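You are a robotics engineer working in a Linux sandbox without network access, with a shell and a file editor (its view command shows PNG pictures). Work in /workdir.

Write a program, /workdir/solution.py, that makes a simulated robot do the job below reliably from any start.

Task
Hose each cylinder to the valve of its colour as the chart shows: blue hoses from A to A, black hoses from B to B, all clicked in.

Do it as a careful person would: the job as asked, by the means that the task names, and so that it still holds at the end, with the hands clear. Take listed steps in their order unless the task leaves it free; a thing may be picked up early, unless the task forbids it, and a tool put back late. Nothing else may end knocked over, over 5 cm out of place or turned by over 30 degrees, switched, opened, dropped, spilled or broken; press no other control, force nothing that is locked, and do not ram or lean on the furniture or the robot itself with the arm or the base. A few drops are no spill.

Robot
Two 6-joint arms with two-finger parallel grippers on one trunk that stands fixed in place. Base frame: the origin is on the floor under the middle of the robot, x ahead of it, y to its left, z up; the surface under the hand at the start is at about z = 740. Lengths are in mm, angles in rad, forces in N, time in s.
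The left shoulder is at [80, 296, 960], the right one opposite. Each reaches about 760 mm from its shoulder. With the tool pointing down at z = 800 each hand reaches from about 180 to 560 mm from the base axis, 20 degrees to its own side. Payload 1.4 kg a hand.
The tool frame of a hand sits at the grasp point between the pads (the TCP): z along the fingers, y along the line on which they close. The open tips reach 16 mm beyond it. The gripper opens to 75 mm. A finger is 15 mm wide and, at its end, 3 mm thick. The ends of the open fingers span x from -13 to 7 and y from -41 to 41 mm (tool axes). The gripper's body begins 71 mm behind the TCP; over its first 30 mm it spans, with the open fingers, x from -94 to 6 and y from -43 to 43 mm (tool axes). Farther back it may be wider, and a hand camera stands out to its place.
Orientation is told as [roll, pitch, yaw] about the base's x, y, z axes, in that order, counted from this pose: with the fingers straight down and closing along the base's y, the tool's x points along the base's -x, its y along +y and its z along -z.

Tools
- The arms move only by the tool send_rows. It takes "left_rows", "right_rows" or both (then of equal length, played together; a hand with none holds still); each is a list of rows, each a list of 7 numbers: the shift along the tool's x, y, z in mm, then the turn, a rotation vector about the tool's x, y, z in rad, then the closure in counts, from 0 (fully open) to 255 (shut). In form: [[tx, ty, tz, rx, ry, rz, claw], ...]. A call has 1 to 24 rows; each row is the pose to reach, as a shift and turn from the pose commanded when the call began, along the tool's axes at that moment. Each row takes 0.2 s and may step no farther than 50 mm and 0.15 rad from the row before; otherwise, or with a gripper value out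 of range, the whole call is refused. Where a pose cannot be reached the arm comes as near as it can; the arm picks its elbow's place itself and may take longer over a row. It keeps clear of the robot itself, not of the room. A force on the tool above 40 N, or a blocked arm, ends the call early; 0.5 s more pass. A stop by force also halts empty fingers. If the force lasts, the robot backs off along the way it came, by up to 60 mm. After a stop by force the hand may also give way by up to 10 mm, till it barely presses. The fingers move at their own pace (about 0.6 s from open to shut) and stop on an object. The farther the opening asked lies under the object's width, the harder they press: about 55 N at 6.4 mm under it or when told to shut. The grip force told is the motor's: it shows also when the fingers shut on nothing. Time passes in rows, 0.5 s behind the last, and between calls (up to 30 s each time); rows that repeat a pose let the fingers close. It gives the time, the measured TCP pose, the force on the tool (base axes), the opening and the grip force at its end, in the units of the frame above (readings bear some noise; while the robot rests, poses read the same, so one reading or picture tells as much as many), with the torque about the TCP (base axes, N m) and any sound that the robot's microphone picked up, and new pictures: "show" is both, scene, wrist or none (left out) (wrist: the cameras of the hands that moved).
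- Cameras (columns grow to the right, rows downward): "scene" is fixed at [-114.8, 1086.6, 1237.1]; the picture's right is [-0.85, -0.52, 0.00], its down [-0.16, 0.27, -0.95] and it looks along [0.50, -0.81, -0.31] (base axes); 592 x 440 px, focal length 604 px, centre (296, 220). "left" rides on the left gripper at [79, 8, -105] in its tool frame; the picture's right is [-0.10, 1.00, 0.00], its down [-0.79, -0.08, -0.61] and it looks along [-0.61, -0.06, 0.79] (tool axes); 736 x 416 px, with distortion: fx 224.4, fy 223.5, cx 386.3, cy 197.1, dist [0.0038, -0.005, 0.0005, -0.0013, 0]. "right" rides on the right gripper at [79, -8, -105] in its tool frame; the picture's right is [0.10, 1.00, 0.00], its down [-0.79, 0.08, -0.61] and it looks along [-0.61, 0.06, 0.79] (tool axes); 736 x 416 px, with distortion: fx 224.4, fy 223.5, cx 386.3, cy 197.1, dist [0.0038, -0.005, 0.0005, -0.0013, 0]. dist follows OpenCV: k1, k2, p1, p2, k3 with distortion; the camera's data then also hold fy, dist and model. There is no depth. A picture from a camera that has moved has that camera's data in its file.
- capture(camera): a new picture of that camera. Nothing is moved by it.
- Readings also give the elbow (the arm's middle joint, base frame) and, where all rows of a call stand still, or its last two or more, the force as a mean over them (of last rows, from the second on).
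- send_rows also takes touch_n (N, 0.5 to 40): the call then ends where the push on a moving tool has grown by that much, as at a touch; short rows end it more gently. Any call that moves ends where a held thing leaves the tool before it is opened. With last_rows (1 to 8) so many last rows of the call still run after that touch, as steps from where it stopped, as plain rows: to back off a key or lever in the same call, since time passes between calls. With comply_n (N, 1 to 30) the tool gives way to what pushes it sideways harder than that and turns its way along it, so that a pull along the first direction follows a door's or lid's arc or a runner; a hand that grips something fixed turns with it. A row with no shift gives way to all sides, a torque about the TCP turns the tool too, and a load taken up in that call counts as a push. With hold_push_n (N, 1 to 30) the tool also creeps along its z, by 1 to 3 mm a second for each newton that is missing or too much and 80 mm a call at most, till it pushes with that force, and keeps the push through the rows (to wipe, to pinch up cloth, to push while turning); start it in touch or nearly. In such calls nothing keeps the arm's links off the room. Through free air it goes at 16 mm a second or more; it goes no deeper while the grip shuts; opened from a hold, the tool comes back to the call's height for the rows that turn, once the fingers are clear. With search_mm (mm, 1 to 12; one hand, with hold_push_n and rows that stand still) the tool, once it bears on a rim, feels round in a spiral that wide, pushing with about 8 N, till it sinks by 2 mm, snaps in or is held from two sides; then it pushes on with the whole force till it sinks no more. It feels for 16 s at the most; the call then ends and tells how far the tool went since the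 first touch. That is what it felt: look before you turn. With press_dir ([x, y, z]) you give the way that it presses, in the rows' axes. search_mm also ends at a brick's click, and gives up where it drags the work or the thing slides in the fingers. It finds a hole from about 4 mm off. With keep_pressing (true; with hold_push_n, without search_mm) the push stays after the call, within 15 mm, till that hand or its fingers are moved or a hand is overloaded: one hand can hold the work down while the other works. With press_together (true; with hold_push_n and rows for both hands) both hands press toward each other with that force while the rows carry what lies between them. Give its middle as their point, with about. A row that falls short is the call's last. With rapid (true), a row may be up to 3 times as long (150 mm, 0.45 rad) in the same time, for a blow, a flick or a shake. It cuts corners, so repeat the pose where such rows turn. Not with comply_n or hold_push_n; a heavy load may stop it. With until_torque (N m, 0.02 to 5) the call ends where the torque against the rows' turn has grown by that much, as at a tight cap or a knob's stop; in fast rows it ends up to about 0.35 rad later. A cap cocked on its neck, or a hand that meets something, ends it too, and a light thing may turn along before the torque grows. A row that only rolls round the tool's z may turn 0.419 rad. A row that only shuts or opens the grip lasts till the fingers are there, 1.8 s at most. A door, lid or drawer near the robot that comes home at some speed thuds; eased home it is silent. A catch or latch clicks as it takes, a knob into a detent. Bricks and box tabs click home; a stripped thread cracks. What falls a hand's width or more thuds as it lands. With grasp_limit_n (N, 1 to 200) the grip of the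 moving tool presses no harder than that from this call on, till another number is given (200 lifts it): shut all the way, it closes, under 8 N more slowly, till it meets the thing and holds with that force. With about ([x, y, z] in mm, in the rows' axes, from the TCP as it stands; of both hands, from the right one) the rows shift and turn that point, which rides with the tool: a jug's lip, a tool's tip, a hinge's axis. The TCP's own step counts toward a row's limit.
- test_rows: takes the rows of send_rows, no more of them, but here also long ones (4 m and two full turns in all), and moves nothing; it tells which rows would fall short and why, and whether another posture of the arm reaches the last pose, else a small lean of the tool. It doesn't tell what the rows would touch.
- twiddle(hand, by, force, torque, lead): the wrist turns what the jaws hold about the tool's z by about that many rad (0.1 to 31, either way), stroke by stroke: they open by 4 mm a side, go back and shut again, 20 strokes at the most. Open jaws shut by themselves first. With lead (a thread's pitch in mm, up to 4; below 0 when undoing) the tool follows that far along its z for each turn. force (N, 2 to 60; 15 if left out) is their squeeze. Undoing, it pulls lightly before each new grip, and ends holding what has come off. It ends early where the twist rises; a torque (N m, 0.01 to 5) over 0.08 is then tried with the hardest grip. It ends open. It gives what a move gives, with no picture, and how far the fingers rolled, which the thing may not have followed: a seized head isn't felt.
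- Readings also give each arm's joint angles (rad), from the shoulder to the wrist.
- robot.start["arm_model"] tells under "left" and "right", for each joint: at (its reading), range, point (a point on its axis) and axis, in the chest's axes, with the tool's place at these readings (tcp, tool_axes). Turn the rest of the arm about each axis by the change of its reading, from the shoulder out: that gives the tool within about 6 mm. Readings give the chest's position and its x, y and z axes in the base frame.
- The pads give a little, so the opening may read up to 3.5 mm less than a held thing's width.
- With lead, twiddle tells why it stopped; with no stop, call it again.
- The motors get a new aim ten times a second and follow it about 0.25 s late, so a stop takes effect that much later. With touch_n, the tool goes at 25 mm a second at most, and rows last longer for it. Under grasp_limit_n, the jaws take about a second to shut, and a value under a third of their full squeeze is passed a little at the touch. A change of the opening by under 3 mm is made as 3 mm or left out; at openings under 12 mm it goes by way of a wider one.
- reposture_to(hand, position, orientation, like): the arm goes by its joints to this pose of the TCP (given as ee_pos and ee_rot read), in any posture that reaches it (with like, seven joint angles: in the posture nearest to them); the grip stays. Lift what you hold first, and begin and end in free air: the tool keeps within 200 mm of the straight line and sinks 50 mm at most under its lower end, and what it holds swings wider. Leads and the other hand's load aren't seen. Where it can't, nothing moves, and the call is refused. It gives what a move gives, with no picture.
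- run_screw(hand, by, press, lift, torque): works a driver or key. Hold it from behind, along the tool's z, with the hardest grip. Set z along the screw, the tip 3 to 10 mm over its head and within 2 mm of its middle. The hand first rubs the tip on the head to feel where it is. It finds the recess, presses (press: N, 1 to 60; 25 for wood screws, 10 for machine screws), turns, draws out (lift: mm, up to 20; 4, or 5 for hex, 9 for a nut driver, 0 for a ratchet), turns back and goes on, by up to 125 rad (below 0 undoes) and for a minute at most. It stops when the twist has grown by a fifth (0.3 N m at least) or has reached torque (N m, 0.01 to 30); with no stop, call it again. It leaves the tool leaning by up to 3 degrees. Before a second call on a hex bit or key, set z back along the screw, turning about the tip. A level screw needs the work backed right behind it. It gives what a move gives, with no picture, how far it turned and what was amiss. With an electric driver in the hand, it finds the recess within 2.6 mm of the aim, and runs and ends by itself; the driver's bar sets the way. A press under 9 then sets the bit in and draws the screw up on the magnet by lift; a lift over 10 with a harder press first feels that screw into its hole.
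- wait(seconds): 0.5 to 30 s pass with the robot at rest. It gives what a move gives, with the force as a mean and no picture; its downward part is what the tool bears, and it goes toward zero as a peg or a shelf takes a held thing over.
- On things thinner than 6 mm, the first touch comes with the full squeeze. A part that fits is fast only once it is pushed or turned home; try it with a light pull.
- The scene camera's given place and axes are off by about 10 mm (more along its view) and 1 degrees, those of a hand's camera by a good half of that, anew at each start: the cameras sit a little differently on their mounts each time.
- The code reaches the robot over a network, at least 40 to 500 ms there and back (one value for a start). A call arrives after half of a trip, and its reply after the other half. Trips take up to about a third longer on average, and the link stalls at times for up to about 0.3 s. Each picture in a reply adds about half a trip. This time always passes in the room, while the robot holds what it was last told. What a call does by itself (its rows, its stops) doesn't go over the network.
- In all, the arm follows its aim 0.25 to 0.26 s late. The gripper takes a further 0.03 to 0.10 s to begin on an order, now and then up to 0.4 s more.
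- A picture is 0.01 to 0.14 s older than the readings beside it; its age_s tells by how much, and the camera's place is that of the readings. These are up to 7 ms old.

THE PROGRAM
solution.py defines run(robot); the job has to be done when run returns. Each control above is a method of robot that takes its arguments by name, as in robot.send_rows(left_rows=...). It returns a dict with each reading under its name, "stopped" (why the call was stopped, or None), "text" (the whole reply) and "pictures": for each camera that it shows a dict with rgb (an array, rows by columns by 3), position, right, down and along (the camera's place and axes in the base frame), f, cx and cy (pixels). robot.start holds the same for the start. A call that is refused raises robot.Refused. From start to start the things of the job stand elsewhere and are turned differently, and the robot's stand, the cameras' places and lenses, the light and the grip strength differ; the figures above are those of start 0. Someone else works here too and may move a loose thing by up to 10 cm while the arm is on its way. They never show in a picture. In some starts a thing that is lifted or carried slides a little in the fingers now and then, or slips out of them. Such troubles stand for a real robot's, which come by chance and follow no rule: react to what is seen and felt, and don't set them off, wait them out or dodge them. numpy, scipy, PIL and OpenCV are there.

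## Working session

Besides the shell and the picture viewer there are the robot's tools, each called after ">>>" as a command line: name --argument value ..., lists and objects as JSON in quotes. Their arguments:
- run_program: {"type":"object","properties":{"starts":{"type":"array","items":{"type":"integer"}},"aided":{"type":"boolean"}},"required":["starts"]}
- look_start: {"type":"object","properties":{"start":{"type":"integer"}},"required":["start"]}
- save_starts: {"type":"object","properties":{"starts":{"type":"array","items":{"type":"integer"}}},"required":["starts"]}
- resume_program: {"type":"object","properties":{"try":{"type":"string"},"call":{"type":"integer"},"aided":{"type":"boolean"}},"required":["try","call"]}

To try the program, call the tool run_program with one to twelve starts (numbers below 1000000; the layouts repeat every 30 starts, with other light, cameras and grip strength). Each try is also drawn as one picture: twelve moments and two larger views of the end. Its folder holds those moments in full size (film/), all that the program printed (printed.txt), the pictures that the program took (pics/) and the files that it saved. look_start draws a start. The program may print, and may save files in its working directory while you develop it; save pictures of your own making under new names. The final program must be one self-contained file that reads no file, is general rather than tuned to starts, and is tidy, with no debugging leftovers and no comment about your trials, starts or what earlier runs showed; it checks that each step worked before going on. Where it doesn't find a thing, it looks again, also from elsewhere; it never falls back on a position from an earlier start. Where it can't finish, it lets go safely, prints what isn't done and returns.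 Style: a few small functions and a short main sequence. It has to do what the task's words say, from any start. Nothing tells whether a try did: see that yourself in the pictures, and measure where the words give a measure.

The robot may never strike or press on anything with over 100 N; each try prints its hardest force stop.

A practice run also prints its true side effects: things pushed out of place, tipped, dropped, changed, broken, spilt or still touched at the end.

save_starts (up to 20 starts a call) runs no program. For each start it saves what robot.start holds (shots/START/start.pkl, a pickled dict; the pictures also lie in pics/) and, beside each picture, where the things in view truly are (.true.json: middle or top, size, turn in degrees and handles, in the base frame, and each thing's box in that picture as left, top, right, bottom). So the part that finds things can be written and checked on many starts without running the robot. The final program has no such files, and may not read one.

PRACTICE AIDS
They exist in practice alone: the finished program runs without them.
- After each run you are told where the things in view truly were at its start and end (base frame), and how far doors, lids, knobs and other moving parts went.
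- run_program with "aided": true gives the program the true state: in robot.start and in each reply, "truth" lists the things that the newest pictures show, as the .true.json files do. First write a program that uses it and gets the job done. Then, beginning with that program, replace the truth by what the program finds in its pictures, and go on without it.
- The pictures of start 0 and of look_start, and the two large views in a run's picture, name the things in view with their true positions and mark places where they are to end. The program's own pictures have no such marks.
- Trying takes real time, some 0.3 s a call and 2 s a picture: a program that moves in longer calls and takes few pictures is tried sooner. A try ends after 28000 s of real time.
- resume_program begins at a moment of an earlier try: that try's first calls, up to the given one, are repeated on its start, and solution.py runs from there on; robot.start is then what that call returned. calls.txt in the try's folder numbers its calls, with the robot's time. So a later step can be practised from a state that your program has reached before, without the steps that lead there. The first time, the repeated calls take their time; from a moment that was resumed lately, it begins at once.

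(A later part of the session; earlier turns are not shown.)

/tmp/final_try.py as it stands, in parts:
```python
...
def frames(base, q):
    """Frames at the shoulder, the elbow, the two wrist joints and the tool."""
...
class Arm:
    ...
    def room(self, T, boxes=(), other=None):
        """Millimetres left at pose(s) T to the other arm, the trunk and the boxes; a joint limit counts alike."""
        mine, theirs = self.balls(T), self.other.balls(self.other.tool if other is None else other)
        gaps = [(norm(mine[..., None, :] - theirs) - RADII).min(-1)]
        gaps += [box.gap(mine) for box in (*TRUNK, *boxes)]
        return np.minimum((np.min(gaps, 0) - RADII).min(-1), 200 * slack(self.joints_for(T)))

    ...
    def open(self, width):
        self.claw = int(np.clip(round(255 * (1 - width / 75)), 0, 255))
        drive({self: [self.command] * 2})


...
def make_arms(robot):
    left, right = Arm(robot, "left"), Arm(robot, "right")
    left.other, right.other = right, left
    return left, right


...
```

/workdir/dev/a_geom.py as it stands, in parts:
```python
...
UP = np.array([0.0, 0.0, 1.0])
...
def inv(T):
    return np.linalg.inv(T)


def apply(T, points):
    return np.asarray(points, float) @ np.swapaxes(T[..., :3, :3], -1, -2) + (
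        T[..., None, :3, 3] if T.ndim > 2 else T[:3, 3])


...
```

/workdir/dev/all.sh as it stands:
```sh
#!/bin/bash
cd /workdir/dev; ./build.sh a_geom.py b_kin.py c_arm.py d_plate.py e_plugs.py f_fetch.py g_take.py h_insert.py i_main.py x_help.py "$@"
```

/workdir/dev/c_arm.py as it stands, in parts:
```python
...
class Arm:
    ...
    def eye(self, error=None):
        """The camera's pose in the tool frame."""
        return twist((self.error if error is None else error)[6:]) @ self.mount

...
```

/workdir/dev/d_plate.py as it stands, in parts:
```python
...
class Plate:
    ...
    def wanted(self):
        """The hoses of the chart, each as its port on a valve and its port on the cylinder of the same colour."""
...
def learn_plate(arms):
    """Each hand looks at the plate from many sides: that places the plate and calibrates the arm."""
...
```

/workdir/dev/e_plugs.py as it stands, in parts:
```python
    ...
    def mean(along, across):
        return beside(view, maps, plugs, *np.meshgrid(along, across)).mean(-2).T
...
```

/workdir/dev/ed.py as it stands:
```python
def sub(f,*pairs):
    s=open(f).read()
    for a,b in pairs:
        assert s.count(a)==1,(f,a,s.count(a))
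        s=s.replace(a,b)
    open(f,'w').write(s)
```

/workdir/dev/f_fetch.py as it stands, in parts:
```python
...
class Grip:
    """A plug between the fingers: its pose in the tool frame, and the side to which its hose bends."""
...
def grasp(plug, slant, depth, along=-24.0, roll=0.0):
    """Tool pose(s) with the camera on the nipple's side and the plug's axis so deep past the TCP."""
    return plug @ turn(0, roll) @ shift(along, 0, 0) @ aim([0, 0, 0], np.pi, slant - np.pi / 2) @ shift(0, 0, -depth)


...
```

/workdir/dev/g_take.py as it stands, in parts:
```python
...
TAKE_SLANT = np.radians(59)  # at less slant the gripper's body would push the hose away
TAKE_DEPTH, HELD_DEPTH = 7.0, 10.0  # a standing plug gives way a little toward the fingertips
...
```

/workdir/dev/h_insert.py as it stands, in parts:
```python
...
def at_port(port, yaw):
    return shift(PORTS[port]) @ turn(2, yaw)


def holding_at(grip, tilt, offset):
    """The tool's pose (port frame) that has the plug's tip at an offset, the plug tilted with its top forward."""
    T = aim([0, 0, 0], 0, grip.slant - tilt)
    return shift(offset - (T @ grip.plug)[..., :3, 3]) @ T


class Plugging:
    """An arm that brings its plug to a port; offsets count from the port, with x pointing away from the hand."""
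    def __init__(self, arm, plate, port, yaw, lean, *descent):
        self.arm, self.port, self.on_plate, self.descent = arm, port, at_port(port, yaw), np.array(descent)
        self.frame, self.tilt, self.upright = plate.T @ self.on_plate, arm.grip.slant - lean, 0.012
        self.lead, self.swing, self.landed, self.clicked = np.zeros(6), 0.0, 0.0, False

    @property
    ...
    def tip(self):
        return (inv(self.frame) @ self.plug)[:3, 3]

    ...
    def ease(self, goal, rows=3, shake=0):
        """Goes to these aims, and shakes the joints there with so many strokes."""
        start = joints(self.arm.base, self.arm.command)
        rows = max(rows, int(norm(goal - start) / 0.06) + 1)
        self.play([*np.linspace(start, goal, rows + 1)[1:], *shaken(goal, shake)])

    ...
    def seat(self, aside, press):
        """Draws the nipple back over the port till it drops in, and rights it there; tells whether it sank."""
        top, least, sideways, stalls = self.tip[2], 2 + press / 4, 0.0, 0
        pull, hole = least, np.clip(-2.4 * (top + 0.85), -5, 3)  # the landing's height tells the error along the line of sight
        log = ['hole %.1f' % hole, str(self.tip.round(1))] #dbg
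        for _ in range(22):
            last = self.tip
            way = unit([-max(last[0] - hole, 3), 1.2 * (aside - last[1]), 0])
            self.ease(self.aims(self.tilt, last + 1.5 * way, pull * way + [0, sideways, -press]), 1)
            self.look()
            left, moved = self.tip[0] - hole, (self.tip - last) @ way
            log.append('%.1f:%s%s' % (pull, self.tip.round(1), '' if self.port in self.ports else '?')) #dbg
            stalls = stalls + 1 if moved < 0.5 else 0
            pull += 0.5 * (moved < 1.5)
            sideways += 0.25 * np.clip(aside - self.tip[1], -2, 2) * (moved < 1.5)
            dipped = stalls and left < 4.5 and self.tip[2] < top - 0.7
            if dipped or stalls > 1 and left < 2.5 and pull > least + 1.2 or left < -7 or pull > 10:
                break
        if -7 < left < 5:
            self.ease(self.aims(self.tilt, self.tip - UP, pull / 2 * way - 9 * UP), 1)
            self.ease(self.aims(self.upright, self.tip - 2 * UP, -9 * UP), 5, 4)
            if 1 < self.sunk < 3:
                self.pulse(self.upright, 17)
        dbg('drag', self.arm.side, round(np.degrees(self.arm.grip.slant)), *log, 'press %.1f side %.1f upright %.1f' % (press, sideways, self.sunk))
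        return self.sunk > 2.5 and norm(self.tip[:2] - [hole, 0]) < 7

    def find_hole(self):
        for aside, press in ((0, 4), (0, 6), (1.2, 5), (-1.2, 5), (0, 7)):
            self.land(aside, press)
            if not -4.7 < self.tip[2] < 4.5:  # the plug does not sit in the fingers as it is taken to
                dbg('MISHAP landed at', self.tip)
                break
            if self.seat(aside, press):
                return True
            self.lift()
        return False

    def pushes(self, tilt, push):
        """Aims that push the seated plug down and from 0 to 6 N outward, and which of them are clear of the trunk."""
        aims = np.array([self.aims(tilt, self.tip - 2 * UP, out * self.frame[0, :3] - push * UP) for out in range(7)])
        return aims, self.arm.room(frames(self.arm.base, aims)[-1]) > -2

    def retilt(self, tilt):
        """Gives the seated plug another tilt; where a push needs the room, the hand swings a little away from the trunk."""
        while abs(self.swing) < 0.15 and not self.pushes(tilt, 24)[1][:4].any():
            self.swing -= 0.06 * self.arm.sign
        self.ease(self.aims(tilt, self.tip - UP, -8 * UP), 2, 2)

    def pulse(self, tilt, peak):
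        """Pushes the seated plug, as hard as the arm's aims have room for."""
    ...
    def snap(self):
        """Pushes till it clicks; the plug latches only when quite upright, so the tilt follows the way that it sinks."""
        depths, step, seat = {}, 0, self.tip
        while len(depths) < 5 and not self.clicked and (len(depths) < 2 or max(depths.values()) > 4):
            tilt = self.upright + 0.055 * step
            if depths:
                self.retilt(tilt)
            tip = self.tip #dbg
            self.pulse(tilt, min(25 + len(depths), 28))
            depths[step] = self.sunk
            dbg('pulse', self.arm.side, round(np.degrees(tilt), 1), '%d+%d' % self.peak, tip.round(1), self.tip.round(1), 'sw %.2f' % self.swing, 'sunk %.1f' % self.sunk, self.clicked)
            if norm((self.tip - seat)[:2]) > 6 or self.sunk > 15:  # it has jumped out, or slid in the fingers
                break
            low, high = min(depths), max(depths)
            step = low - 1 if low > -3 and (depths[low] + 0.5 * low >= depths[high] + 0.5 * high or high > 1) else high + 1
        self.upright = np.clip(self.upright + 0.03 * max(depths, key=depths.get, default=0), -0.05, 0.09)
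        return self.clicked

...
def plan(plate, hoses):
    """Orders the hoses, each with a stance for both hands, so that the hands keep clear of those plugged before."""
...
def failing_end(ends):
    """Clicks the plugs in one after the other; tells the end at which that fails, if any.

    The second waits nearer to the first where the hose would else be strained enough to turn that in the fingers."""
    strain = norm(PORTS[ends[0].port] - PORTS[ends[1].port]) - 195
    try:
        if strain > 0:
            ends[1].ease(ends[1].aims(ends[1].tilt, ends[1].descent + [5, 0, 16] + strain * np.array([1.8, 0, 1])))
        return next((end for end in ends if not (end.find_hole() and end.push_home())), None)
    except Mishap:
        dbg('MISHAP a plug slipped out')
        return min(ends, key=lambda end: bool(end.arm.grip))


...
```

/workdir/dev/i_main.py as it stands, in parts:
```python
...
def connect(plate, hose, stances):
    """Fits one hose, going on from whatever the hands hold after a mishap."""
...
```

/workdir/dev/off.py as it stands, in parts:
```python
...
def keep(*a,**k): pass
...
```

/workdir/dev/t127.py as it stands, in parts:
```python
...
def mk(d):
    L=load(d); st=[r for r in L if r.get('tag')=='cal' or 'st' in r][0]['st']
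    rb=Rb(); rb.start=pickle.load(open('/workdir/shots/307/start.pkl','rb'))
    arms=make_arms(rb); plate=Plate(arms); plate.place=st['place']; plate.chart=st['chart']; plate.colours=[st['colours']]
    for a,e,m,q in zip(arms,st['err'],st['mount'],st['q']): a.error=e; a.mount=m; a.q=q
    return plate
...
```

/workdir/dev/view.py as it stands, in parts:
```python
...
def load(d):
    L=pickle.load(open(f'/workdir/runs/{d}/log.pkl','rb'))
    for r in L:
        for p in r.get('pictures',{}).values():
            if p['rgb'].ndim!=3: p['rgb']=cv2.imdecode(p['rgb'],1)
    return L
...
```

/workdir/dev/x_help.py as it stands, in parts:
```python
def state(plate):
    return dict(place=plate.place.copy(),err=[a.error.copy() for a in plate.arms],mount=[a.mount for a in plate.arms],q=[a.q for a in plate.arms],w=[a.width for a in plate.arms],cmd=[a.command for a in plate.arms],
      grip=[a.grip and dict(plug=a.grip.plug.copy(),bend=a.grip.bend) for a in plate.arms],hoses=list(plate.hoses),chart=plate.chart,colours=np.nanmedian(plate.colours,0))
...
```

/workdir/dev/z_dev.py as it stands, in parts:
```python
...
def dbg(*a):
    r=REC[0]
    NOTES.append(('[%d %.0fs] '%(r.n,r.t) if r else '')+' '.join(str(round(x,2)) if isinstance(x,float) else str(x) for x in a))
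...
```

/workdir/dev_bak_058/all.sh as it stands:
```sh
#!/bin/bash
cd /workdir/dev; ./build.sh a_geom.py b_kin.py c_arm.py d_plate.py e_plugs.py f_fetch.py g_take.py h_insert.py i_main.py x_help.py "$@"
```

```bash
cd /workdir/dev; cat > t131.py <<'E'
import sys,glob,re,collections,numpy as np
def nums(s): return [float(x) for x in re.findall(r'-?\d+\.?\d*',s)]
C=collections.defaultdict(list)
for run in sys.argv[1].split(','):
 for d in sorted(glob.glob('/workdir/runs/%s_start*'%run)):
    last={}
    for l in open(d+'/notes.txt'):
        m=re.search(r'STEP \((\d+), (\d+)\)',l)
        if m: hose=int(m[1]),int(m[2])
        m=re.search(r'\] (drag|pulse) (left|right)',l)
        if not m: continue
        V=[nums(x) for x in re.findall(r'\[([^]]*)\]',l)[1:]]
        if m[1]=='drag': last[m[2]]=V[-1],float(re.findall(r'(\d+\.\d):\[',l)[-1])
        elif m[2] in last:
            s,pull=last.pop(m[2]); C[hose[m[2]=='right']].append([V[0][0]-s[0],V[0][1]-s[1],V[1][0]-V[0][0],V[1][1]-V[0][1],pull,'True' in l,int(run)])
for p in sorted(C):
    a=np.array(C[p]); print(p,len(a),'jump x %.1f+-%.1f y %.1f+-%.1f | pulse dx %.1f dy %.1f | pull %.1f click %.2f'%(a[:,0].mean(),a[:,0].std(),a[:,1].mean(),a[:,1].std(),a[:,2].mean(),a[:,3].mean(),a[:,4].mean(),a[:,5].mean()))
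a=np.array(C[1])
for run in np.unique(a[:,6]):
    b=a[a[:,6]==run]; print(run,' '.join('%.1f%s'%(x[0],'*'*int(x[5])) for x in b[np.argsort(b[:,0])]))
E
python3 t131.py 057,062,063; sed -n 1,30p e_plugs.py
```

```text
0 20 jump x 1.5+-0.7 y -1.2+-0.4 | pulse dx 0.3 dy -0.1 | pull 4.1 click 0.95
1 68 jump x 2.3+-1.6 y -0.5+-1.3 | pulse dx 0.7 dy -0.2 | pull 4.3 click 0.35
2 11 jump x 1.4+-0.8 y 0.1+-1.1 | pulse dx 0.3 dy 0.3 | pull 4.5 click 0.91
3 12 jump x 1.6+-0.9 y 1.1+-0.7 | pulse dx 0.3 dy 0.3 | pull 4.2 click 0.83
4 11 jump x 1.2+-0.8 y -1.2+-0.5 | pulse dx 0.4 dy -0.3 | pull 4.3 click 0.82
5 12 jump x 1.5+-0.3 y -1.0+-1.0 | pulse dx 0.6 dy -0.2 | pull 4.6 click 0.83
6 14 jump x 1.9+-1.1 y 0.8+-1.1 | pulse dx 0.7 dy 0.3 | pull 4.6 click 0.86
7 12 jump x 2.1+-1.1 y 1.2+-0.6 | pulse dx 0.1 dy 0.1 | pull 4.1 click 0.92
8 12 jump x 1.3+-0.5 y -1.5+-0.5 | pulse dx 0.6 dy 0.1 | pull 4.2 click 0.92
9 12 jump x 1.5+-0.7 y -1.5+-0.6 | pulse dx 0.7 dy -0.1 | pull 4.0 click 1.00
10 20 jump x 1.6+-0.7 y 0.8+-0.6 | pulse dx 0.4 dy 0.3 | pull 4.1 click 0.95
11 21 jump x 1.7+-0.6 y 1.3+-0.6 | pulse dx 0.3 dy 0.1 | pull 4.1 click 0.86
57.0 0.4* 0.9* 1.5* 1.5* 1.6* 1.7* 1.8* 2.3 2.4* 2.5 2.9* 3.0 3.1 3.3 3.8 4.1 7.0
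62.0 -0.9 -0.2* -0.1* -0.1* 0.1 0.4 0.6* 0.8* 0.8 0.8 1.1 1.2* 1.2* 1.5* 1.5 1.6 1.6* 1.6 1.8 1.8 1.9* 1.9 1.9* 2.0 2.4 2.7 2.7 3.0* 3.3 3.6 3.6 4.0 4.1 5.1 5.8
63.0 0.7 0.8* 0.8 1.2 1.7* 2.4 2.7* 2.8 3.7 3.9 3.9 3.9 4.0 4.3 4.7 5.6


# ---------------------------------------------------------------- seeing plugs

# A plug is a frame at the tip of its nipple whose x points out of the plug; its parts end at these x.
SHOULDER, HEXAGON, COLLAR = -10.0, -30.0, -38.0
TUBE, METAL, MAT = range(3)


def ramp(x, low, high):
    return np.clip((x - low) / (high - low), 0, 1).astype(np.float32)


def materials(view, colour):
    """Per pixel, how much it looks like hose of this colour, like metal and like the green mat."""
    log = np.log(blur(view.rgb, 0.6) + 4)
    tint = log - log[..., 1:2]
    green = (abs(tint.sum(-1) + 0.55) < 0.33) & (tint.max(-1) < 0.12) & (log[..., 1] > 3.4)
    if green.sum() < 2000:
        return np.zeros_like(log)
    usual = np.median(tint[green], 0)
    tint, bright = tint - usual, log[..., 1] - np.percentile(log[..., 1][green], 60)
    mat = 1 - ramp(norm(tint) / -usual.sum(), 0.15, 0.56)
    blue, light = ramp(tint[..., 2] - tint[..., 0], 0.3, 0.9), ramp(bright + tint[..., 0], -0.25, 0.15)
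    black = (1 - mat) * (1 - blue) * (1 - light)
    return np.dstack([blue if colour == "blue" else black, (1 - mat) * (1 - blue) * light, mat])


def plug_at(x, y, heading, tilt):
    """Plug(s) that touch the table, with the tip at x, y, pointing toward heading and tilted from upright."""
```

```bash
cd /workdir/dev; cat > t129.py <<'E'
from t127 import *
for s,yaws in ((307,(-55,-62,-65,-69)),(202,(-35,-42,-45,-49))):
    plate=mk('062_start%d'%s); arm=plate.arms[0]; print(s,plate.place)
    grip = Grip(inv(grasp(np.eye(4), TAKE_SLANT, HELD_DEPTH)), 0)
    for yaw in yaws:
      for back in (0,3,6):
        o=[]
        for tilt in (0.012,-0.043):
            F=plate.T@at_port(1,np.radians(yaw)); T=F@holding_at(grip,tilt,[0,0,-8])
            best=[]
            for out in (-3,0,3,6):
                aims=np.array([arm.aims(T,grip.plug,F[:3,:3]@[-back,out,-push]) for push in range(0,29,2)])
                ok=arm.room(frames(arm.base,aims)[-1])>-2
                best.append(2*int(ok.sum())-2)
            o.append(best)
        print('  ',yaw,'back',back,*o,sep=' | ')
    for tilt in (0.012,-0.043,-0.098,-0.15):
        T=F@holding_at(grip,tilt,[0,0,-8]); print(tilt,(inv(plate.T)@T@arm.eye())[:3,3], apply(inv(plate.T)@T,[[105,0,-100],[105,0,-135]]).round().tolist())
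E
python3 t129.py
```

```text
307 [403.63  -14.978 777.922   0.034]
   | -55 | back | 0 | [14, 16, 18, 20] | [10, 12, 14, 18]
   | -55 | back | 3 | [10, 12, 16, 18] | [6, 8, 12, 14]
   | -55 | back | 6 | [8, 10, 12, 14] | [2, 4, 8, 10]
   | -62 | back | 0 | [18, 20, 22, 26] | [16, 18, 22, 24]
   | -62 | back | 3 | [14, 16, 20, 22] | [14, 16, 18, 22]
   | -62 | back | 6 | [10, 14, 16, 18] | [10, 14, 16, 18]
   | -65 | back | 0 | [18, 22, 24, 28] | [18, 20, 24, 26]
   | -65 | back | 3 | [16, 18, 22, 24] | [14, 18, 20, 24]
   | -65 | back | 6 | [12, 16, 18, 22] | [12, 16, 18, 20]
   | -69 | back | 0 | [20, 24, 28, 28] | [20, 24, 26, 28]
   | -69 | back | 3 | [18, 22, 24, 28] | [18, 20, 24, 28]
   | -69 | back | 6 | [16, 18, 22, 26] | [14, 18, 22, 24]
0.012 [-103.285  191.144   13.485] [[-109.0, 206.0, -16.0], [-120.0, 233.0, 3.0]]
-0.043 [-103.636  192.059    6.15 ] [[-109.0, 205.0, -24.0], [-120.0, 234.0, -7.0]]
-0.098 [-103.842  192.596   -1.228] [[-109.0, 204.0, -32.0], [-120.0, 234.0, -17.0]]
-0.15 [-103.903  192.755   -8.223] [[-108.0, 203.0, -39.0], [-120.0, 233.0, -26.0]]
202 [459.395  66.11  777.572  -0.023]
   | -35 | back | 0 | [16, 18, 20, 20] | [16, 18, 18, 20]
   | -35 | back | 3 | [14, 14, 16, 18] | [12, 14, 16, 16]
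   | -35 | back | 6 | [10, 12, 12, 14] | [10, 12, 12, 14]
   | -42 | back | 0 | [18, 20, 22, 24] | [18, 20, 22, 24]
   | -42 | back | 3 | [16, 18, 20, 22] | [14, 16, 18, 20]
   | -42 | back | 6 | [12, 14, 16, 18] | [12, 14, 16, 18]
   | -45 | back | 0 | [20, 22, 24, 26] | [18, 22, 24, 26]
   | -45 | back | 3 | [16, 18, 22, 24] | [16, 18, 20, 22]
   | -45 | back | 6 | [14, 16, 18, 20] | [12, 16, 18, 20]
   | -49 | back | 0 | [22, 24, 26, 28] | [20, 24, 26, 28]
   | -49 | back | 3 | [18, 20, 24, 26] | [18, 20, 22, 26]
   | -49 | back | 6 | [16, 18, 20, 24] | [14, 18, 20, 22]
0.012 [-148.885  188.5      7.85 ] [[-153.0, 179.0, -16.0], [-173.0, 202.0, 3.0]]
-0.043 [-149.305  188.984   -0.565] [[-153.0, 179.0, -24.0], [-173.0, 202.0, -7.0]]
-0.098 [-149.422  189.117   -9.002] [[-152.0, 178.0, -32.0], [-173.0, 202.0, -17.0]]
-0.15 [-149.251  188.921  -16.977] [[-151.0, 177.0, -39.0], [-173.0, 201.0, -26.0]]
```

```bash
cd /workdir/dev; python3 - <<'E'
from ed import sub
sub('h_insert.py',
("        self.lead, self.swing, self.landed, self.clicked = np.zeros(6), 0.0, 0.0, False\n",
 "        self.lead, self.swing, self.landed, self.clicked = np.zeros(6), 0.0, 0.0, False\n"
 "        self.brace = np.zeros(3)  # a pull on the seated plug that keeps a strained hose from turning it in the fingers\n"),
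("pull / 2 * way - 9 * UP), 1)","self.brace + pull / 2 * way - 9 * UP), 1)"),
("self.tip - 2 * UP, -9 * UP), 5, 4)","self.tip - 2 * UP, self.brace - 9 * UP), 5, 4)"),
("self.tip - 2 * UP, out * self.frame[0, :3] - push * UP) for out in range(7)])","self.tip - 2 * UP, self.brace + out * self.frame[0, :3] - push * UP) for out in range(7)])"),
("self.ease(self.aims(tilt, self.tip - UP, -8 * UP), 2, 2)","self.ease(self.aims(tilt, self.tip - UP, self.brace - 8 * UP), 2, 2)"),
("            if depths:\n                self.retilt(tilt)","            if depths or self.brace.any():\n                self.retilt(tilt)"),
("        if strain > 0:\n","        if strain > 0:\n            ends[0].brace[0] = -2.5\n"))
E
cat > e_exp2.py <<'E'

_snap = Plugging.snap
def snap(self):
    ok = _snap(self)
    if self.port == 1: raise TimeoutError
    return ok
Plugging.snap = snap


def run(robot):
    plate = learn_plate(make_arms(robot))
    steps = plan(plate, plate.wanted())
    keep('cal', st=state(plate)); dbg('plate', plate.place, plate.rms, len(plate.sightings))
    for hose, stances in steps:
        if hose in ((0, 10), (1, 11)):
            connect(plate, hose, stances)
            dbg('DONE', hose, hose in plate.hoses)
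TLIMIT=450
E
./all.sh e_exp2.py; grep -n "brace" h_insert.py | cut -c1-170
```

```text
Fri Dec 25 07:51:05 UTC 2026
29:        self.brace = np.zeros(3)  # a pull on the seated plug that keeps a strained hose from turning it in the fingers
110:            self.ease(self.aims(self.tilt, self.tip - UP, self.brace + pull / 2 * way - 9 * UP), 1)
111:            self.ease(self.aims(self.upright, self.tip - 2 * UP, self.brace - 9 * UP), 5, 4)
130:        aims = np.array([self.aims(tilt, self.tip - 2 * UP, self.brace + out * self.frame[0, :3] - push * UP) for out in range(7)])
137:        self.ease(self.aims(tilt, self.tip - UP, self.brace - 8 * UP), 2, 2)
155:            if depths or self.brace.any():
272:            ends[0].brace[0] = -2.5
```

>>> run_program --starts '[152,202,166,307]' --aided true

```text
start 152: the program ran to its end; ended at 387 s after 235 calls; force stops 0; side effects: air black hose1 a is still touched; air black hose1 b is still touched; air blue hose0 is still touched; picture: runs/064_start152/film.png
truly, at the start (base frame, mm): blue air hose middle [237.0, 303.0, 744.0]; blue hose plug middle [238.0, 199.0, 746.0], turned 18.0 degrees; blue hose plug middle [297.0, 218.0, 746.0], turned 18.0 degrees; blue air hose middle [401.0, 349.0, 744.0]; blue hose plug middle [366.0, 252.0, 746.0], turned -3.0 degrees; blue hose plug middle [428.0, 249.0, 746.0], turned -3.0 degrees; blue air hose middle [547.0, 326.0, 744.0]; blue hose plug middle [520.0, 227.0, 746.0], turned 2.0 degrees; blue hose plug middle [582.0, 229.0, 746.0], turned 2.0 degrees; black air hose middle [238.0, -300.0, 744.0]; black hose plug middle [237.0, -196.0, 746.0], turned -17.0 degrees; black hose plug middle [296.0, -214.0, 747.0], turned -17.0 degrees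; black air hose middle [345.0, -395.0, 744.0]; black hose plug middle [293.0, -306.0, 746.0], turned 13.0 degrees; black hose plug middle [354.0, -292.0, 746.0], turned 13.0 degrees; black air hose middle [473.0, -432.0, 744.0]
truly, at the end (base frame, mm): blue air hose middle [409.0, 25.0, 877.0]; blue hose plug middle [456.0, -44.0, 788.0], turned 163.0 degrees; blue hose plug middle [346.0, 94.0, 788.0], turned -180.0 degrees; blue air hose middle [401.0, 349.0, 744.0]; blue hose plug middle [366.0, 252.0, 746.0], turned -3.0 degrees; blue hose plug middle [428.0, 249.0, 746.0], turned -3.0 degrees; blue air hose middle [547.0, 326.0, 744.0]; blue hose plug middle [520.0, 227.0, 746.0], turned 2.0 degrees; blue hose plug middle [582.0, 229.0, 746.0], turned 2.0 degrees; black air hose middle [238.0, -300.0, 744.0]; black hose plug middle [237.0, -196.0, 746.0], turned -17.0 degrees; black hose plug middle [296.0, -214.0, 747.0], turned -17.0 degrees; black air hose middle [400.0, -12.0, 897.0]; black hose plug middle [465.0, -98.0, 835.0], turned 168.0 degrees; black hose plug middle [344.0, 42.0, 788.0], turned -156.0 degrees; black air hose middle [473.0, -432.0, 744.0]
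TimeoutError

start 202: the program ran to its end; ended at 315 s after 216 calls; force stops 0; side effects: air black hose0 a is still touched; air black hose0 b is still touched; picture: runs/064_start202/film.png
truly, at the start (base frame, mm): blue air hose middle [271.0, 387.0, 744.0]; blue hose plug middle [291.0, 286.0, 746.0], turned 29.0 degrees; blue hose plug middle [345.0, 315.0, 746.0], turned 29.0 degrees; blue air hose middle [444.0, 395.0, 744.0]; blue hose plug middle [393.0, 305.0, 746.0], turned -12.0 degrees; blue hose plug middle [454.0, 292.0, 746.0], turned -12.0 degrees; blue air hose middle [607.0, 438.0, 744.0]; blue hose plug middle [546.0, 355.0, 746.0], turned -19.0 degrees; blue hose plug middle [605.0, 335.0, 746.0], turned -19.0 degrees; black air hose middle [288.0, -302.0, 744.0]; black hose plug middle [256.0, -204.0, 746.0], turned 0.0 degrees; black hose plug middle [318.0, -204.0, 746.0], turned 0.0 degrees; black air hose middle [448.0, -251.0, 746.0]; black hose plug middle [428.0, -150.0, 746.0], turned -6.0 degrees; black hose plug middle [489.0, -155.0, 746.0], turned -7.0 degrees; black air hose middle [485.0, -311.0, 744.0]
truly, at the end (base frame, mm): blue air hose middle [449.0, 124.0, 873.0]; blue hose plug middle [394.0, 195.0, 787.0], turned -177.0 degrees; blue hose plug middle [506.0, 56.0, 788.0], turned -179.0 degrees; blue air hose middle [444.0, 395.0, 744.0]; blue hose plug middle [393.0, 305.0, 746.0], turned -12.0 degrees; blue hose plug middle [454.0, 292.0, 746.0], turned -12.0 degrees; blue air hose middle [607.0, 438.0, 744.0]; blue hose plug middle [546.0, 355.0, 746.0], turned -19.0 degrees; blue hose plug middle [605.0, 335.0, 746.0], turned -19.0 degrees; black air hose middle [453.0, 89.0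, 897.0]; black hose plug middle [512.0, 2.0, 834.0], turned 168.0 degrees; black hose plug middle [395.0, 142.0, 788.0], turned -165.0 degrees; black air hose middle [448.0, -251.0, 746.0]; black hose plug middle [489.0, -155.0, 746.0], turned -7.0 degrees; black air hose middle [485.0, -311.0, 744.0]; black hose plug middle [449.0, -214.0, 746.0], turned 3.0 degrees
TimeoutError

start 166: the program ran to its end; ended at 481 s after 297 calls; force stops 1, the hardest at 40 N; side effects: air black hose1 a is still touched; air black hose1 b is still touched; air blue hose2 is still touched; picture: runs/064_start166/film.png
truly, at the start (base frame, mm): blue air hose middle [292.0, 435.0, 744.0]; blue hose plug middle [248.0, 342.0, 746.0], turned -8.0 degrees; blue hose plug middle [309.0, 333.0, 746.0], turned -8.0 degrees; blue air hose middle [376.0, 422.0, 744.0]; blue hose plug middle [349.0, 323.0, 746.0], turned 2.0 degrees; blue hose plug middle [411.0, 325.0, 746.0], turned 2.0 degrees; blue air hose middle [488.0, 452.0, 744.0]; blue hose plug middle [447.0, 357.0, 746.0], turned -6.0 degrees; blue hose plug middle [509.0, 351.0, 746.0], turned -6.0 degrees; black air hose middle [267.0, -255.0, 745.0]; black hose plug middle [200.0, -177.0, 747.0], turned 25.0 degrees; black hose plug middle [243.0, -160.0, 746.0], turned 32.0 degrees; black air hose middle [298.0, -241.0, 747.0]; black hose plug middle [322.0, -148.0, 747.0], turned -30.0 degrees; black hose plug middle [349.0, -153.0, 747.0], turned -16.0 degrees; black air hose middle [545.0, -276.0, 744.0]
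truly, at the end (base frame, mm): blue air hose middle [292.0, 435.0, 744.0]; blue hose plug middle [248.0, 342.0, 746.0], turned -8.0 degrees; blue hose plug middle [309.0, 333.0, 746.0], turned -8.0 degrees; blue air hose middle [376.0, 422.0, 744.0]; blue hose plug middle [349.0, 323.0, 746.0], turned 2.0 degrees; blue hose plug middle [411.0, 325.0, 746.0], turned 2.0 degrees; blue air hose middle [408.0, 127.0, 872.0]; blue hose plug middle [346.0, 195.0, 788.0], turned -175.0 degrees; blue hose plug middle [456.0, 55.0, 787.0], turned 176.0 degrees; black air hose middle [326.0, -417.0, 746.0]; black hose plug middle [343.0, -317.0, 747.0], turned 178.0 degrees; black hose plug middle [375.0, -346.0, 748.0], turned 134.0 degrees; black air hose middle [402.0, 87.0, 894.0]; black hose plug middle [345.0, 141.0, 793.0], turned -179.0 degrees; black hose plug middle [463.0, 3.0, 833.0], turned 156.0 degrees; black air hose middle [295.0, -219.0, 744.0]
TimeoutError

start 307: the program ran to its end; ended at 335 s after 227 calls; force stops 0; side effects: air black hose0 a is still touched; air black hose0 b is still touched; air blue hose1 is still touched; air black hose0 is still touched; picture: runs/064_start307/film.png
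truly, at the start (base frame, mm): blue air hose middle [241.0, 350.0, 744.0]; blue hose plug middle [239.0, 247.0, 746.0], turned 17.0 degrees; blue hose plug middle [299.0, 265.0, 746.0], turned 17.0 degrees; blue air hose middle [419.0, 368.0, 744.0]; blue hose plug middle [375.0, 275.0, 746.0], turned -7.0 degrees; blue hose plug middle [437.0, 267.0, 746.0], turned -7.0 degrees; blue air hose middle [546.0, 250.0, 744.0]; blue hose plug middle [554.0, 148.0, 746.0], turned 22.0 degrees; blue hose plug middle [612.0, 171.0, 746.0], turned 22.0 degrees; black air hose middle [229.0, -262.0, 744.0]; black hose plug middle [203.0, -162.0, 746.0], turned -3.0 degrees; black hose plug middle [265.0, -165.0, 746.0], turned -3.0 degrees; black air hose middle [434.0, -414.0, 746.0]; black hose plug middle [378.0, -325.0, 747.0], turned 18.0 degrees; black hose plug middle [422.0, -319.0, 747.0], turned 26.0 degrees; black air hose middle [457.0, -353.0, 750.0]
truly, at the end (base frame, mm): blue air hose middle [241.0, 350.0, 744.0]; blue hose plug middle [239.0, 247.0, 746.0], turned 17.0 degrees; blue hose plug middle [299.0, 265.0, 746.0], turned 17.0 degrees; blue air hose middle [409.0, 24.0, 870.0]; blue hose plug middle [347.0, 94.0, 788.0], turned -175.0 degrees; blue hose plug middle [456.0, -45.0, 787.0], turned 169.0 degrees; blue air hose middle [546.0, 250.0, 744.0]; blue hose plug middle [554.0, 148.0, 746.0], turned 22.0 degrees; blue hose plug middle [612.0, 171.0, 746.0], turned 22.0 degrees; black air hose middle [396.0, -10.0, 892.0]; black hose plug middle [344.0, 43.0, 787.0], turned -156.0 degrees; black hose plug middle [462.0, -97.0, 833.0], turned 169.0 degrees; black air hose middle [434.0, -414.0, 746.0]; black hose plug middle [378.0, -325.0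, 747.0], turned 18.0 degrees; black hose plug middle [422.0, -319.0, 747.0], turned 26.0 degrees; black air hose middle [457.0, -353.0, 750.0]
TimeoutError
```

```bash
cd /workdir/runs; for s in 152 202 166 307; do echo == $s; awk '/STEP \(1, 11\)/{f=1} f' 064_start$s/notes.txt | grep -E "\] (take|land|drag|pulse|MISHAP|top|withdraw|  held|  stay|STOP)" | sed -E 's/(drag left 59 hole [^]]*\]).*( [0-9.]+:\[[^]]*\]\?? press)/\1 ..\2/' | cut -c1-200 | head -24; done; grep -n -i "force" 064_start166/notes.txt 064_start166/printed.txt | head -5; grep -i "stop" 064_start166/calls.txt | head -3
```

```text
== 152
[206 346s] take left [228.   -6.5 740.8] axis [ 0.088  0.187 -0.978] miss [-0.57  0.67 -0.35 -0.   -0.   -0.  ] 0.02 13.6
[210 352s] top q0.88[-1.8  0.4] q0.52[-0.5 -1.5]
[217 362s] land left [7.6 1.1 5.2] [0. 0. 0. 0. 0. 0.] q0.64[-1.8  0.4] 13.6 5 
[233 382s] drag left 59 hole -2.8 [ 7.2 -0.1  0.3] .. 5.0:[-0.9 -0.  -0.8] press 4.0 side 0.3 upright 7.7
[235 387s] pulse left 0.7 25+3 [-0.9 -1.3 -5.4] [-0.5 -0.7 -8.9] sw -0.18 sunk 10.3 True
== 202
[190 276s] take left [262.9  -8.7 741.6] axis [ 0.105  0.185 -0.977] miss [-0.99  2.06  1.2  -0.   -0.    0.  ] 0.02 12.0
[194 282s] top q0.84[-0.8  0.8] q0.59[ 0.5 -2.2]
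[201 291s] land left [ 7.6 -0.6  8.3] [0. 0. 0. 0. 0. 0.] q0.64[-0.8  0.6] 12.0 6 
[210 302s]   stay left
[211 302s]   stay right
[212 305s] drag left 59 hole -2.5 [ 5.6 -1.3  0.2] .. 3.0:[-1.2  0.  -0.7] press 4.0 side -0.0 upright 7.4
[214 310s] pulse left 0.7 25+4 [ 0.4 -0.7 -6.6] [ 0.6 -1.5 -7.2] sw -0.18 sunk 8.2 False
[216 315s] pulse left -2.5 26+6 [ 1.  -2.5 -7.2] [ -0.4  -3.1 -11.9] sw -0.18 sunk 12.8 True
== 166
[262 425s] take left [281.9 -22.6 740.4] axis [-0.106  0.193 -0.975] miss [-0.72 -0.54  0.49 -0.   -0.    0.  ] -0.02 13.3
[266 430s] top q0.62[-0.2  0.3] q0.44[ 1.2 -0.7]
[273 441s] land left [4.9 2.3 5.9] [0. 0. 0. 0. 0. 0.] q0.47[-0.2  0.3] 12.9 5 
[287 456s] drag left 59 hole -0.7 [ 5.4  0.9 -0.6] .. 4.5:[ 0.8  0.3 -1. ] press 4.0 side -0.6 upright 5.9
[289 462s] pulse left 0.7 25+3 [ 5.6 -0.7 -4.4] [ 5.9 -0.5 -5.4] sw -0.18 sunk 6.4 False
[291 466s] pulse left -2.5 26+4 [ 6.4 -0.5 -5. ] [ 6.1 -0.7 -5.3] sw -0.18 sunk 6.3 False
[293 471s] pulse left 3.8 27+3 [ 5.9 -1.6 -5.8] [ 6.3 -1.1 -5.4] sw -0.18 sunk 6.4 False
[295 475s] pulse left 7.0 28+3 [ 5.7 -1.5 -5.7] [ 5.8 -1.  -5.7] sw -0.18 sunk 6.7 False
[297 481s] pulse left -5.6 28+6 [ 6.9 -0.8 -5.3] [ 6.4 -1.3 -6.7] sw -0.18 sunk 7.7 False
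== 307
[202 302s] take left [266.7 -14.6 740.2] axis [-0.092  0.186 -0.978] miss [ 0.04 -0.35  0.83 -0.    0.    0.  ] -0.05 13.7
[206 308s] top q0.85[-1.5  1. ] q0.67[ 0.  -0.5]
[213 317s] land left [7.6 3.2 5.9] [0. 0. 0. 0. 0. 0.] q0.63[-1.2  1. ] 13.7 6 
[225 330s] drag left 59 hole -1.7 [ 6.3  0.9 -0.1] .. 3.5:[-1.7 -0.2 -1.5] press 4.0 side 0.1 upright 9.5
[227 335s] pulse left 0.7 25+5 [-2.4 -1.1 -7.8] [ -3.3  -1.1 -11.8] sw -0.18 sunk 12.6 True
064_start166/notes.txt:30:[113 187s]   >> heard: snap | stopped in row 5 (right hand): the force on the tool passed its limit at 40 N (the readings are from after the stop); the commanded pose is now the measured one
```

```bash
cd /workdir/runs; grep -E "^\[(20[5-9]|21[0-2]) " 064_start202/notes.txt | cut -c1-420; cd ../dev; python3 - <<'E'
from view import *
L=load('064_start202')
for r in L:
    if 208<=r.get('n',0)<=210 and 'text' in r: print(r['n'],r.get('call'),r.get('stopped'),r['text'][:500])
E
```

```text
[209 301s]   >> stopped in row 19 (left hand): the arm was blocked; the commanded pose is now the measured one
[210 302s]   stay left
[211 302s]   stay right
[212 305s] drag left 59 hole -2.5 [ 5.6 -1.3  0.2] 3.0:[ 3.3 -1.2  0.3] 3.0:[-1.1  0.  -0.4] 3.0:[-1.2  0.  -0.7] press 4.0 side -0.0 upright 7.4
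208 send_rows None t: 296.0
left_ee_pos: [396.0, 149.0, 793.7]
left_ee_rot: [-0.032, -0.597, -0.609]
left_wrist_force: [4.4, -2.4, 7.6]
left_torque: [-0.04, -0.09, -0.02]
left_grip_width: 12.0
left_grasp_force: 53.2
left_joint angles: [0.372, 0.34, 0.0, 2.328, -0.103, 1.408, -0.197]
left_elbow: [160.9, 261.2, 1209.1]
right_ee_pos: [510.7, -5.2, 847.2]
right_ee_rot: [0.026, -0.682, 1.384]
right_wrist_force: [-2.0, -0.8, -0.7]
right_torque: [-0.02, -0.01, 0.0]
right_grip_width: 13.7
right_grasp_force: 52.9
right_joi
209 send_rows stopped in row 19 (left hand): the arm was blocked; the commanded pose is now the measured one t: 300.9
left_ee_pos: [395.5, 147.6, 790.6]
left_ee_rot: [-0.033, -0.981, -0.611]
left_wrist_force: [-2.4, 1.4, 2.6]
left_torque: [0.03, 0.04, 0.0]
left_grip_width: 12.0
left_grasp_force: 52.8
left_joint angles: [0.325, 0.401, 0.0, 2.676, -0.89, 1.302, -0.164]
left_elbow: [177.0, 261.1, 1203.0]
right_ee_pos: [511.1, -5.1, 847.3]
right_ee_rot: [0.024, -0.682, 1.384]
right_wrist_force: [-0.4, 0.9, -1.1]
right_torque: [0.0, -0.03, 0.02]
right_grip_width: 13.7
right_grasp_force: 53.0
right_joint ang
210 reposture_to None t: 301.7
left_ee_pos: [395.3, 147.3, 790.8]
left_ee_rot: [-0.035, -0.983, -0.611]
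left_wrist_force: [-0.9, 0.8, 0.9]
left_torque: [-0.02, 0.02, 0.0]
left_grip_width: 12.0
left_grasp_force: 53.3
left_joint angles: [0.325, 0.401, 0.0, 2.677, -0.894, 1.3, -0.164]
left_elbow: [177.0, 261.1, 1203.0]
right_ee_pos: [511.0, -5.2, 847.2]
right_ee_rot: [0.026, -0.682, 1.384]
right_wrist_force: [-0.4, -0.2, 0.3]
right_torque: [-0.01, -0.05, 0.02]
right_grip_width: 13.7
right_grasp_force: 53.3
right_joint a
```

```bash
cd /workdir/dev; python3 - <<'E'
from ed import sub
sub('h_insert.py',
('''            self.ease(self.aims(self.tilt, self.tip - UP, self.brace + pull / 2 * way - 9 * UP), 1)
            self.ease(self.aims(self.upright, self.tip - 2 * UP, self.brace - 9 * UP), 5, 4)
            if 1 < self.sunk < 3:
                self.pulse(self.upright, 17)
''','''            self.right(pull / 2 * way)
'''),
('''    def find_hole(self):
''','''    def right(self, pull):
        """Stands the plug upright in the hole; if it turns in the fingers meanwhile, a pull turns it back."""
        seated = self.tip[0]
        self.ease(self.aims(self.tilt, self.tip - UP, self.brace + pull - 9 * UP), 1)
        self.ease(self.aims(self.upright, self.tip - 2 * UP, self.brace - 9 * UP), 5, 4)
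        for back in (4.5, 6.5):
            if self.sunk > 3 and self.tip[0] > seated + 3.5:
                dbg('turned', self.tip, seated)
                self.ease(self.aims(self.upright, self.tip - UP, [-back, 0, -9]), 2, 2)
        if 1 < self.sunk < 3:
            self.pulse(self.upright, 17)

    def find_hole(self):
'''))
E
python3 final.py; python3 lint.py ../solution.py; cp ../solution.py final_065.txt; mkdir -p ../dev_bak_065; cp a_geom.py b_kin.py c_arm.py d_plate.py e_plugs.py f_fetch.py g_take.py h_insert.py i_main.py ../dev_bak_065/; sed -n '/^class Plugging/,/^def bending/p' ../solution.py
```

```text
1495 lines; longest 141
undefined set()
unused {'run', '__init__', '_'}
attrs unused set()
long 1107 141
[]
triple blank 0
class Plugging:
    """An arm that brings its plug to a port; offsets count from the port, with x pointing away from the hand."""

    def __init__(self, arm, plate, port, yaw, lean, *descent):
        self.arm, self.port, self.on_plate, self.descent = arm, port, at_port(port, yaw), np.array(descent)
        self.frame, self.tilt, self.upright = plate.T @ self.on_plate, arm.grip.slant - lean, 0.012
        self.lead, self.swing, self.landed, self.clicked = np.zeros(6), 0.0, 0.0, False
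        self.brace = np.zeros(3)  # a pull on the seated plug that keeps a strained hose from turning it in the fingers

    @property
    def plug(self):
        return self.arm.tool @ self.arm.grip.plug

    @property
    def tip(self):
        return (inv(self.frame) @ self.plug)[:3, 3]

    @property
    def sunk(self):
        """How far the tip is below where it touched down."""
        return self.landed - self.plug[2, 3]

    def pose(self, tilt, offset):
        return self.frame @ shift(offset) @ turn(2, self.swing) @ holding_at(self.arm.grip, tilt, [0, 0, 0])

    def aims(self, tilt, offset, force=(0, 0, 0)):
        return self.arm.aims(self.pose(tilt, offset), self.arm.grip.plug, self.frame[:3, :3] @ force) + self.lead

    def play(self, aims):
        drive({self.arm: list(frames(self.arm.base, np.array(aims))[-1])}, pressing=True)
        text = self.arm.reply["text"]
        self.clicked = (self.clicked or "snap" in text) and not re.search(r"\bpop\b", text)

    def ease(self, goal, rows=3, shake=0):
        """Goes to these aims, and shakes the joints there with so many strokes."""
        start = joints(self.arm.base, self.arm.command)
        rows = max(rows, int(norm(goal - start) / 0.06) + 1)
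        self.play([*np.linspace(start, goal, rows + 1)[1:], *shaken(goal, shake)])

    def look(self):
        """Corrects where the port is taken to be, and the plug in the fingers."""
        view = self.arm.view()
        self.arm.grip.check(self.arm, view)
        T = self.on_plate @ inv(self.frame) @ view.T
        for reach in (8.0, 3.0):
            ports, pixels = trace_ports(view, T, reach, half_hidden=self.port)
            if len(ports):
                T = camera_from_ports(view, T, ports, pixels, 2, 0.015)
        self.frame = view.T @ inv(T) @ self.on_plate

    def land(self, aside, press):
        """Sets the tilted nipple down beyond the hole; the joints get a lead against hoses that push the hand off."""
        over = np.array([11 - self.arm.grip.give, aside, 7])
        for _ in range(4):
            self.ease(self.aims(self.tilt, over), 2, 2)
            self.look()
            if norm(self.tip - over) < 4.5:
                break
            if not self.arm.reply["stopped"]:
                self.lead = np.clip(self.lead + 0.8 * (self.aims(self.tilt, over) - self.lead - self.arm.q), -0.08, 0.08)
        self.ease(self.aims(self.tilt, over * [1, 1, 0], -UP))
        self.ease(self.aims(self.tilt, over * [1, 1, 0], -press * UP), 2)
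        self.look()
        self.landed = self.plug[2, 3]

    def seat(self, aside, press):
        """Draws the nipple back over the port till it drops in, and rights it there; tells whether it sank."""
        top, least, sideways, stalls = self.tip[2], 2 + press / 4, 0.0, 0
        pull, hole = least, np.clip(-2.4 * (top + 0.85), -5, 3)  # the landing's height tells the error along the line of sight
        for _ in range(22):
            last = self.tip
            way = unit([-max(last[0] - hole, 3), 1.2 * (aside - last[1]), 0])
            self.ease(self.aims(self.tilt, last + 1.5 * way, pull * way + [0, sideways, -press]), 1)
            self.look()
            left, moved = self.tip[0] - hole, (self.tip - last) @ way
            stalls = stalls + 1 if moved < 0.5 else 0
            pull += 0.5 * (moved < 1.5)
            sideways += 0.25 * np.clip(aside - self.tip[1], -2, 2) * (moved < 1.5)
            dipped = stalls and left < 4.5 and self.tip[2] < top - 0.7
            if dipped or stalls > 1 and left < 2.5 and pull > least + 1.2 or left < -7 or pull > 10:
                break
        if -7 < left < 5:
            self.right(pull / 2 * way)
        return self.sunk > 2.5 and norm(self.tip[:2] - [hole, 0]) < 7

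    def right(self, pull):
        """Stands the plug upright in the hole; if it turns in the fingers meanwhile, a pull turns it back."""
        seated = self.tip[0]
        self.ease(self.aims(self.tilt, self.tip - UP, self.brace + pull - 9 * UP), 1)
        self.ease(self.aims(self.upright, self.tip - 2 * UP, self.brace - 9 * UP), 5, 4)
        for back in (4.5, 6.5):
            if self.sunk > 3 and self.tip[0] > seated + 3.5:
                self.ease(self.aims(self.upright, self.tip - UP, [-back, 0, -9]), 2, 2)
        if 1 < self.sunk < 3:
            self.pulse(self.upright, 17)

    def find_hole(self):
        for aside, press in ((0, 4), (0, 6), (1.2, 5), (-1.2, 5), (0, 7)):
            self.land(aside, press)
            if not -4.7 < self.tip[2] < 4.5:  # the plug does not sit in the fingers as it is taken to
                break
            if self.seat(aside, press):
                return True
            self.lift()
        return False

    def pushes(self, tilt, push):
        """Aims that push the seated plug down and from 0 to 6 N outward, and which of them are clear of the trunk."""
        aims = np.array([self.aims(tilt, self.tip - 2 * UP, self.brace + out * self.frame[0, :3] - push * UP) for out in range(7)])
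        return aims, self.arm.room(frames(self.arm.base, aims)[-1]) > -2

    def retilt(self, tilt):
        """Gives the seated plug another tilt; where a push needs the room, the hand swings a little away from the trunk."""
        while abs(self.swing) < 0.15 and not self.pushes(tilt, 24)[1][:4].any():
            self.swing -= 0.06 * self.arm.sign
        self.ease(self.aims(tilt, self.tip - UP, self.brace - 8 * UP), 2, 2)

    def pulse(self, tilt, peak):
        """Pushes the seated plug, as hard as the arm's aims have room for."""
        rows = []
        for push in np.minimum([12, 16, 19, 22, peak - 1, peak, 20, 14, 8], peak):
            aims, free = self.pushes(tilt, push)
            if free.any() or push < 15:
                rows.append(aims[free.argmax()])
        self.play(rows)

    def snap(self):
        """Pushes till it clicks; the plug latches only when quite upright, so the tilt follows the way that it sinks."""
        depths, step, seat = {}, 0, self.tip
        while len(depths) < 5 and not self.clicked and (len(depths) < 2 or max(depths.values()) > 4):
            tilt = self.upright + 0.055 * step
            if depths or self.brace.any():
                self.retilt(tilt)
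            self.pulse(tilt, min(25 + len(depths), 28))
            depths[step] = self.sunk
            if norm((self.tip - seat)[:2]) > 6 or self.sunk > 15:  # it has jumped out, or slid in the fingers
                break
            low, high = min(depths), max(depths)
            step = low - 1 if low > -3 and (depths[low] + 0.5 * low >= depths[high] + 0.5 * high or high > 1) else high + 1
        self.upright = np.clip(self.upright + 0.03 * max(depths, key=depths.get, default=0), -0.05, 0.09)
        return self.clicked

    def push_home(self):
        """Tells whether the seated plug clicked in, at once or after being lifted out and seated anew."""
        if not self.snap():
            self.lift()
            if not (self.find_hole() and self.snap()):
                return False
        self.unload()
        return True

    def unload(self):
        self.ease(self.aims(self.arm.grip.slant - np.arccos(-self.arm.tool[2, 2]), self.tip + 3 * UP))

    def lift(self):
        self.unload()
        for pull in range(6, 22, 2):
            if self.clicked:
                self.play([self.aims(self.upright, self.tip, pull * UP)])
        self.swing = 0.0
        self.ease(self.aims(0.1, self.tip * [1, 1, 0] + 16 * UP), 3, 2)


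def bending(poses, points, sinking):
```

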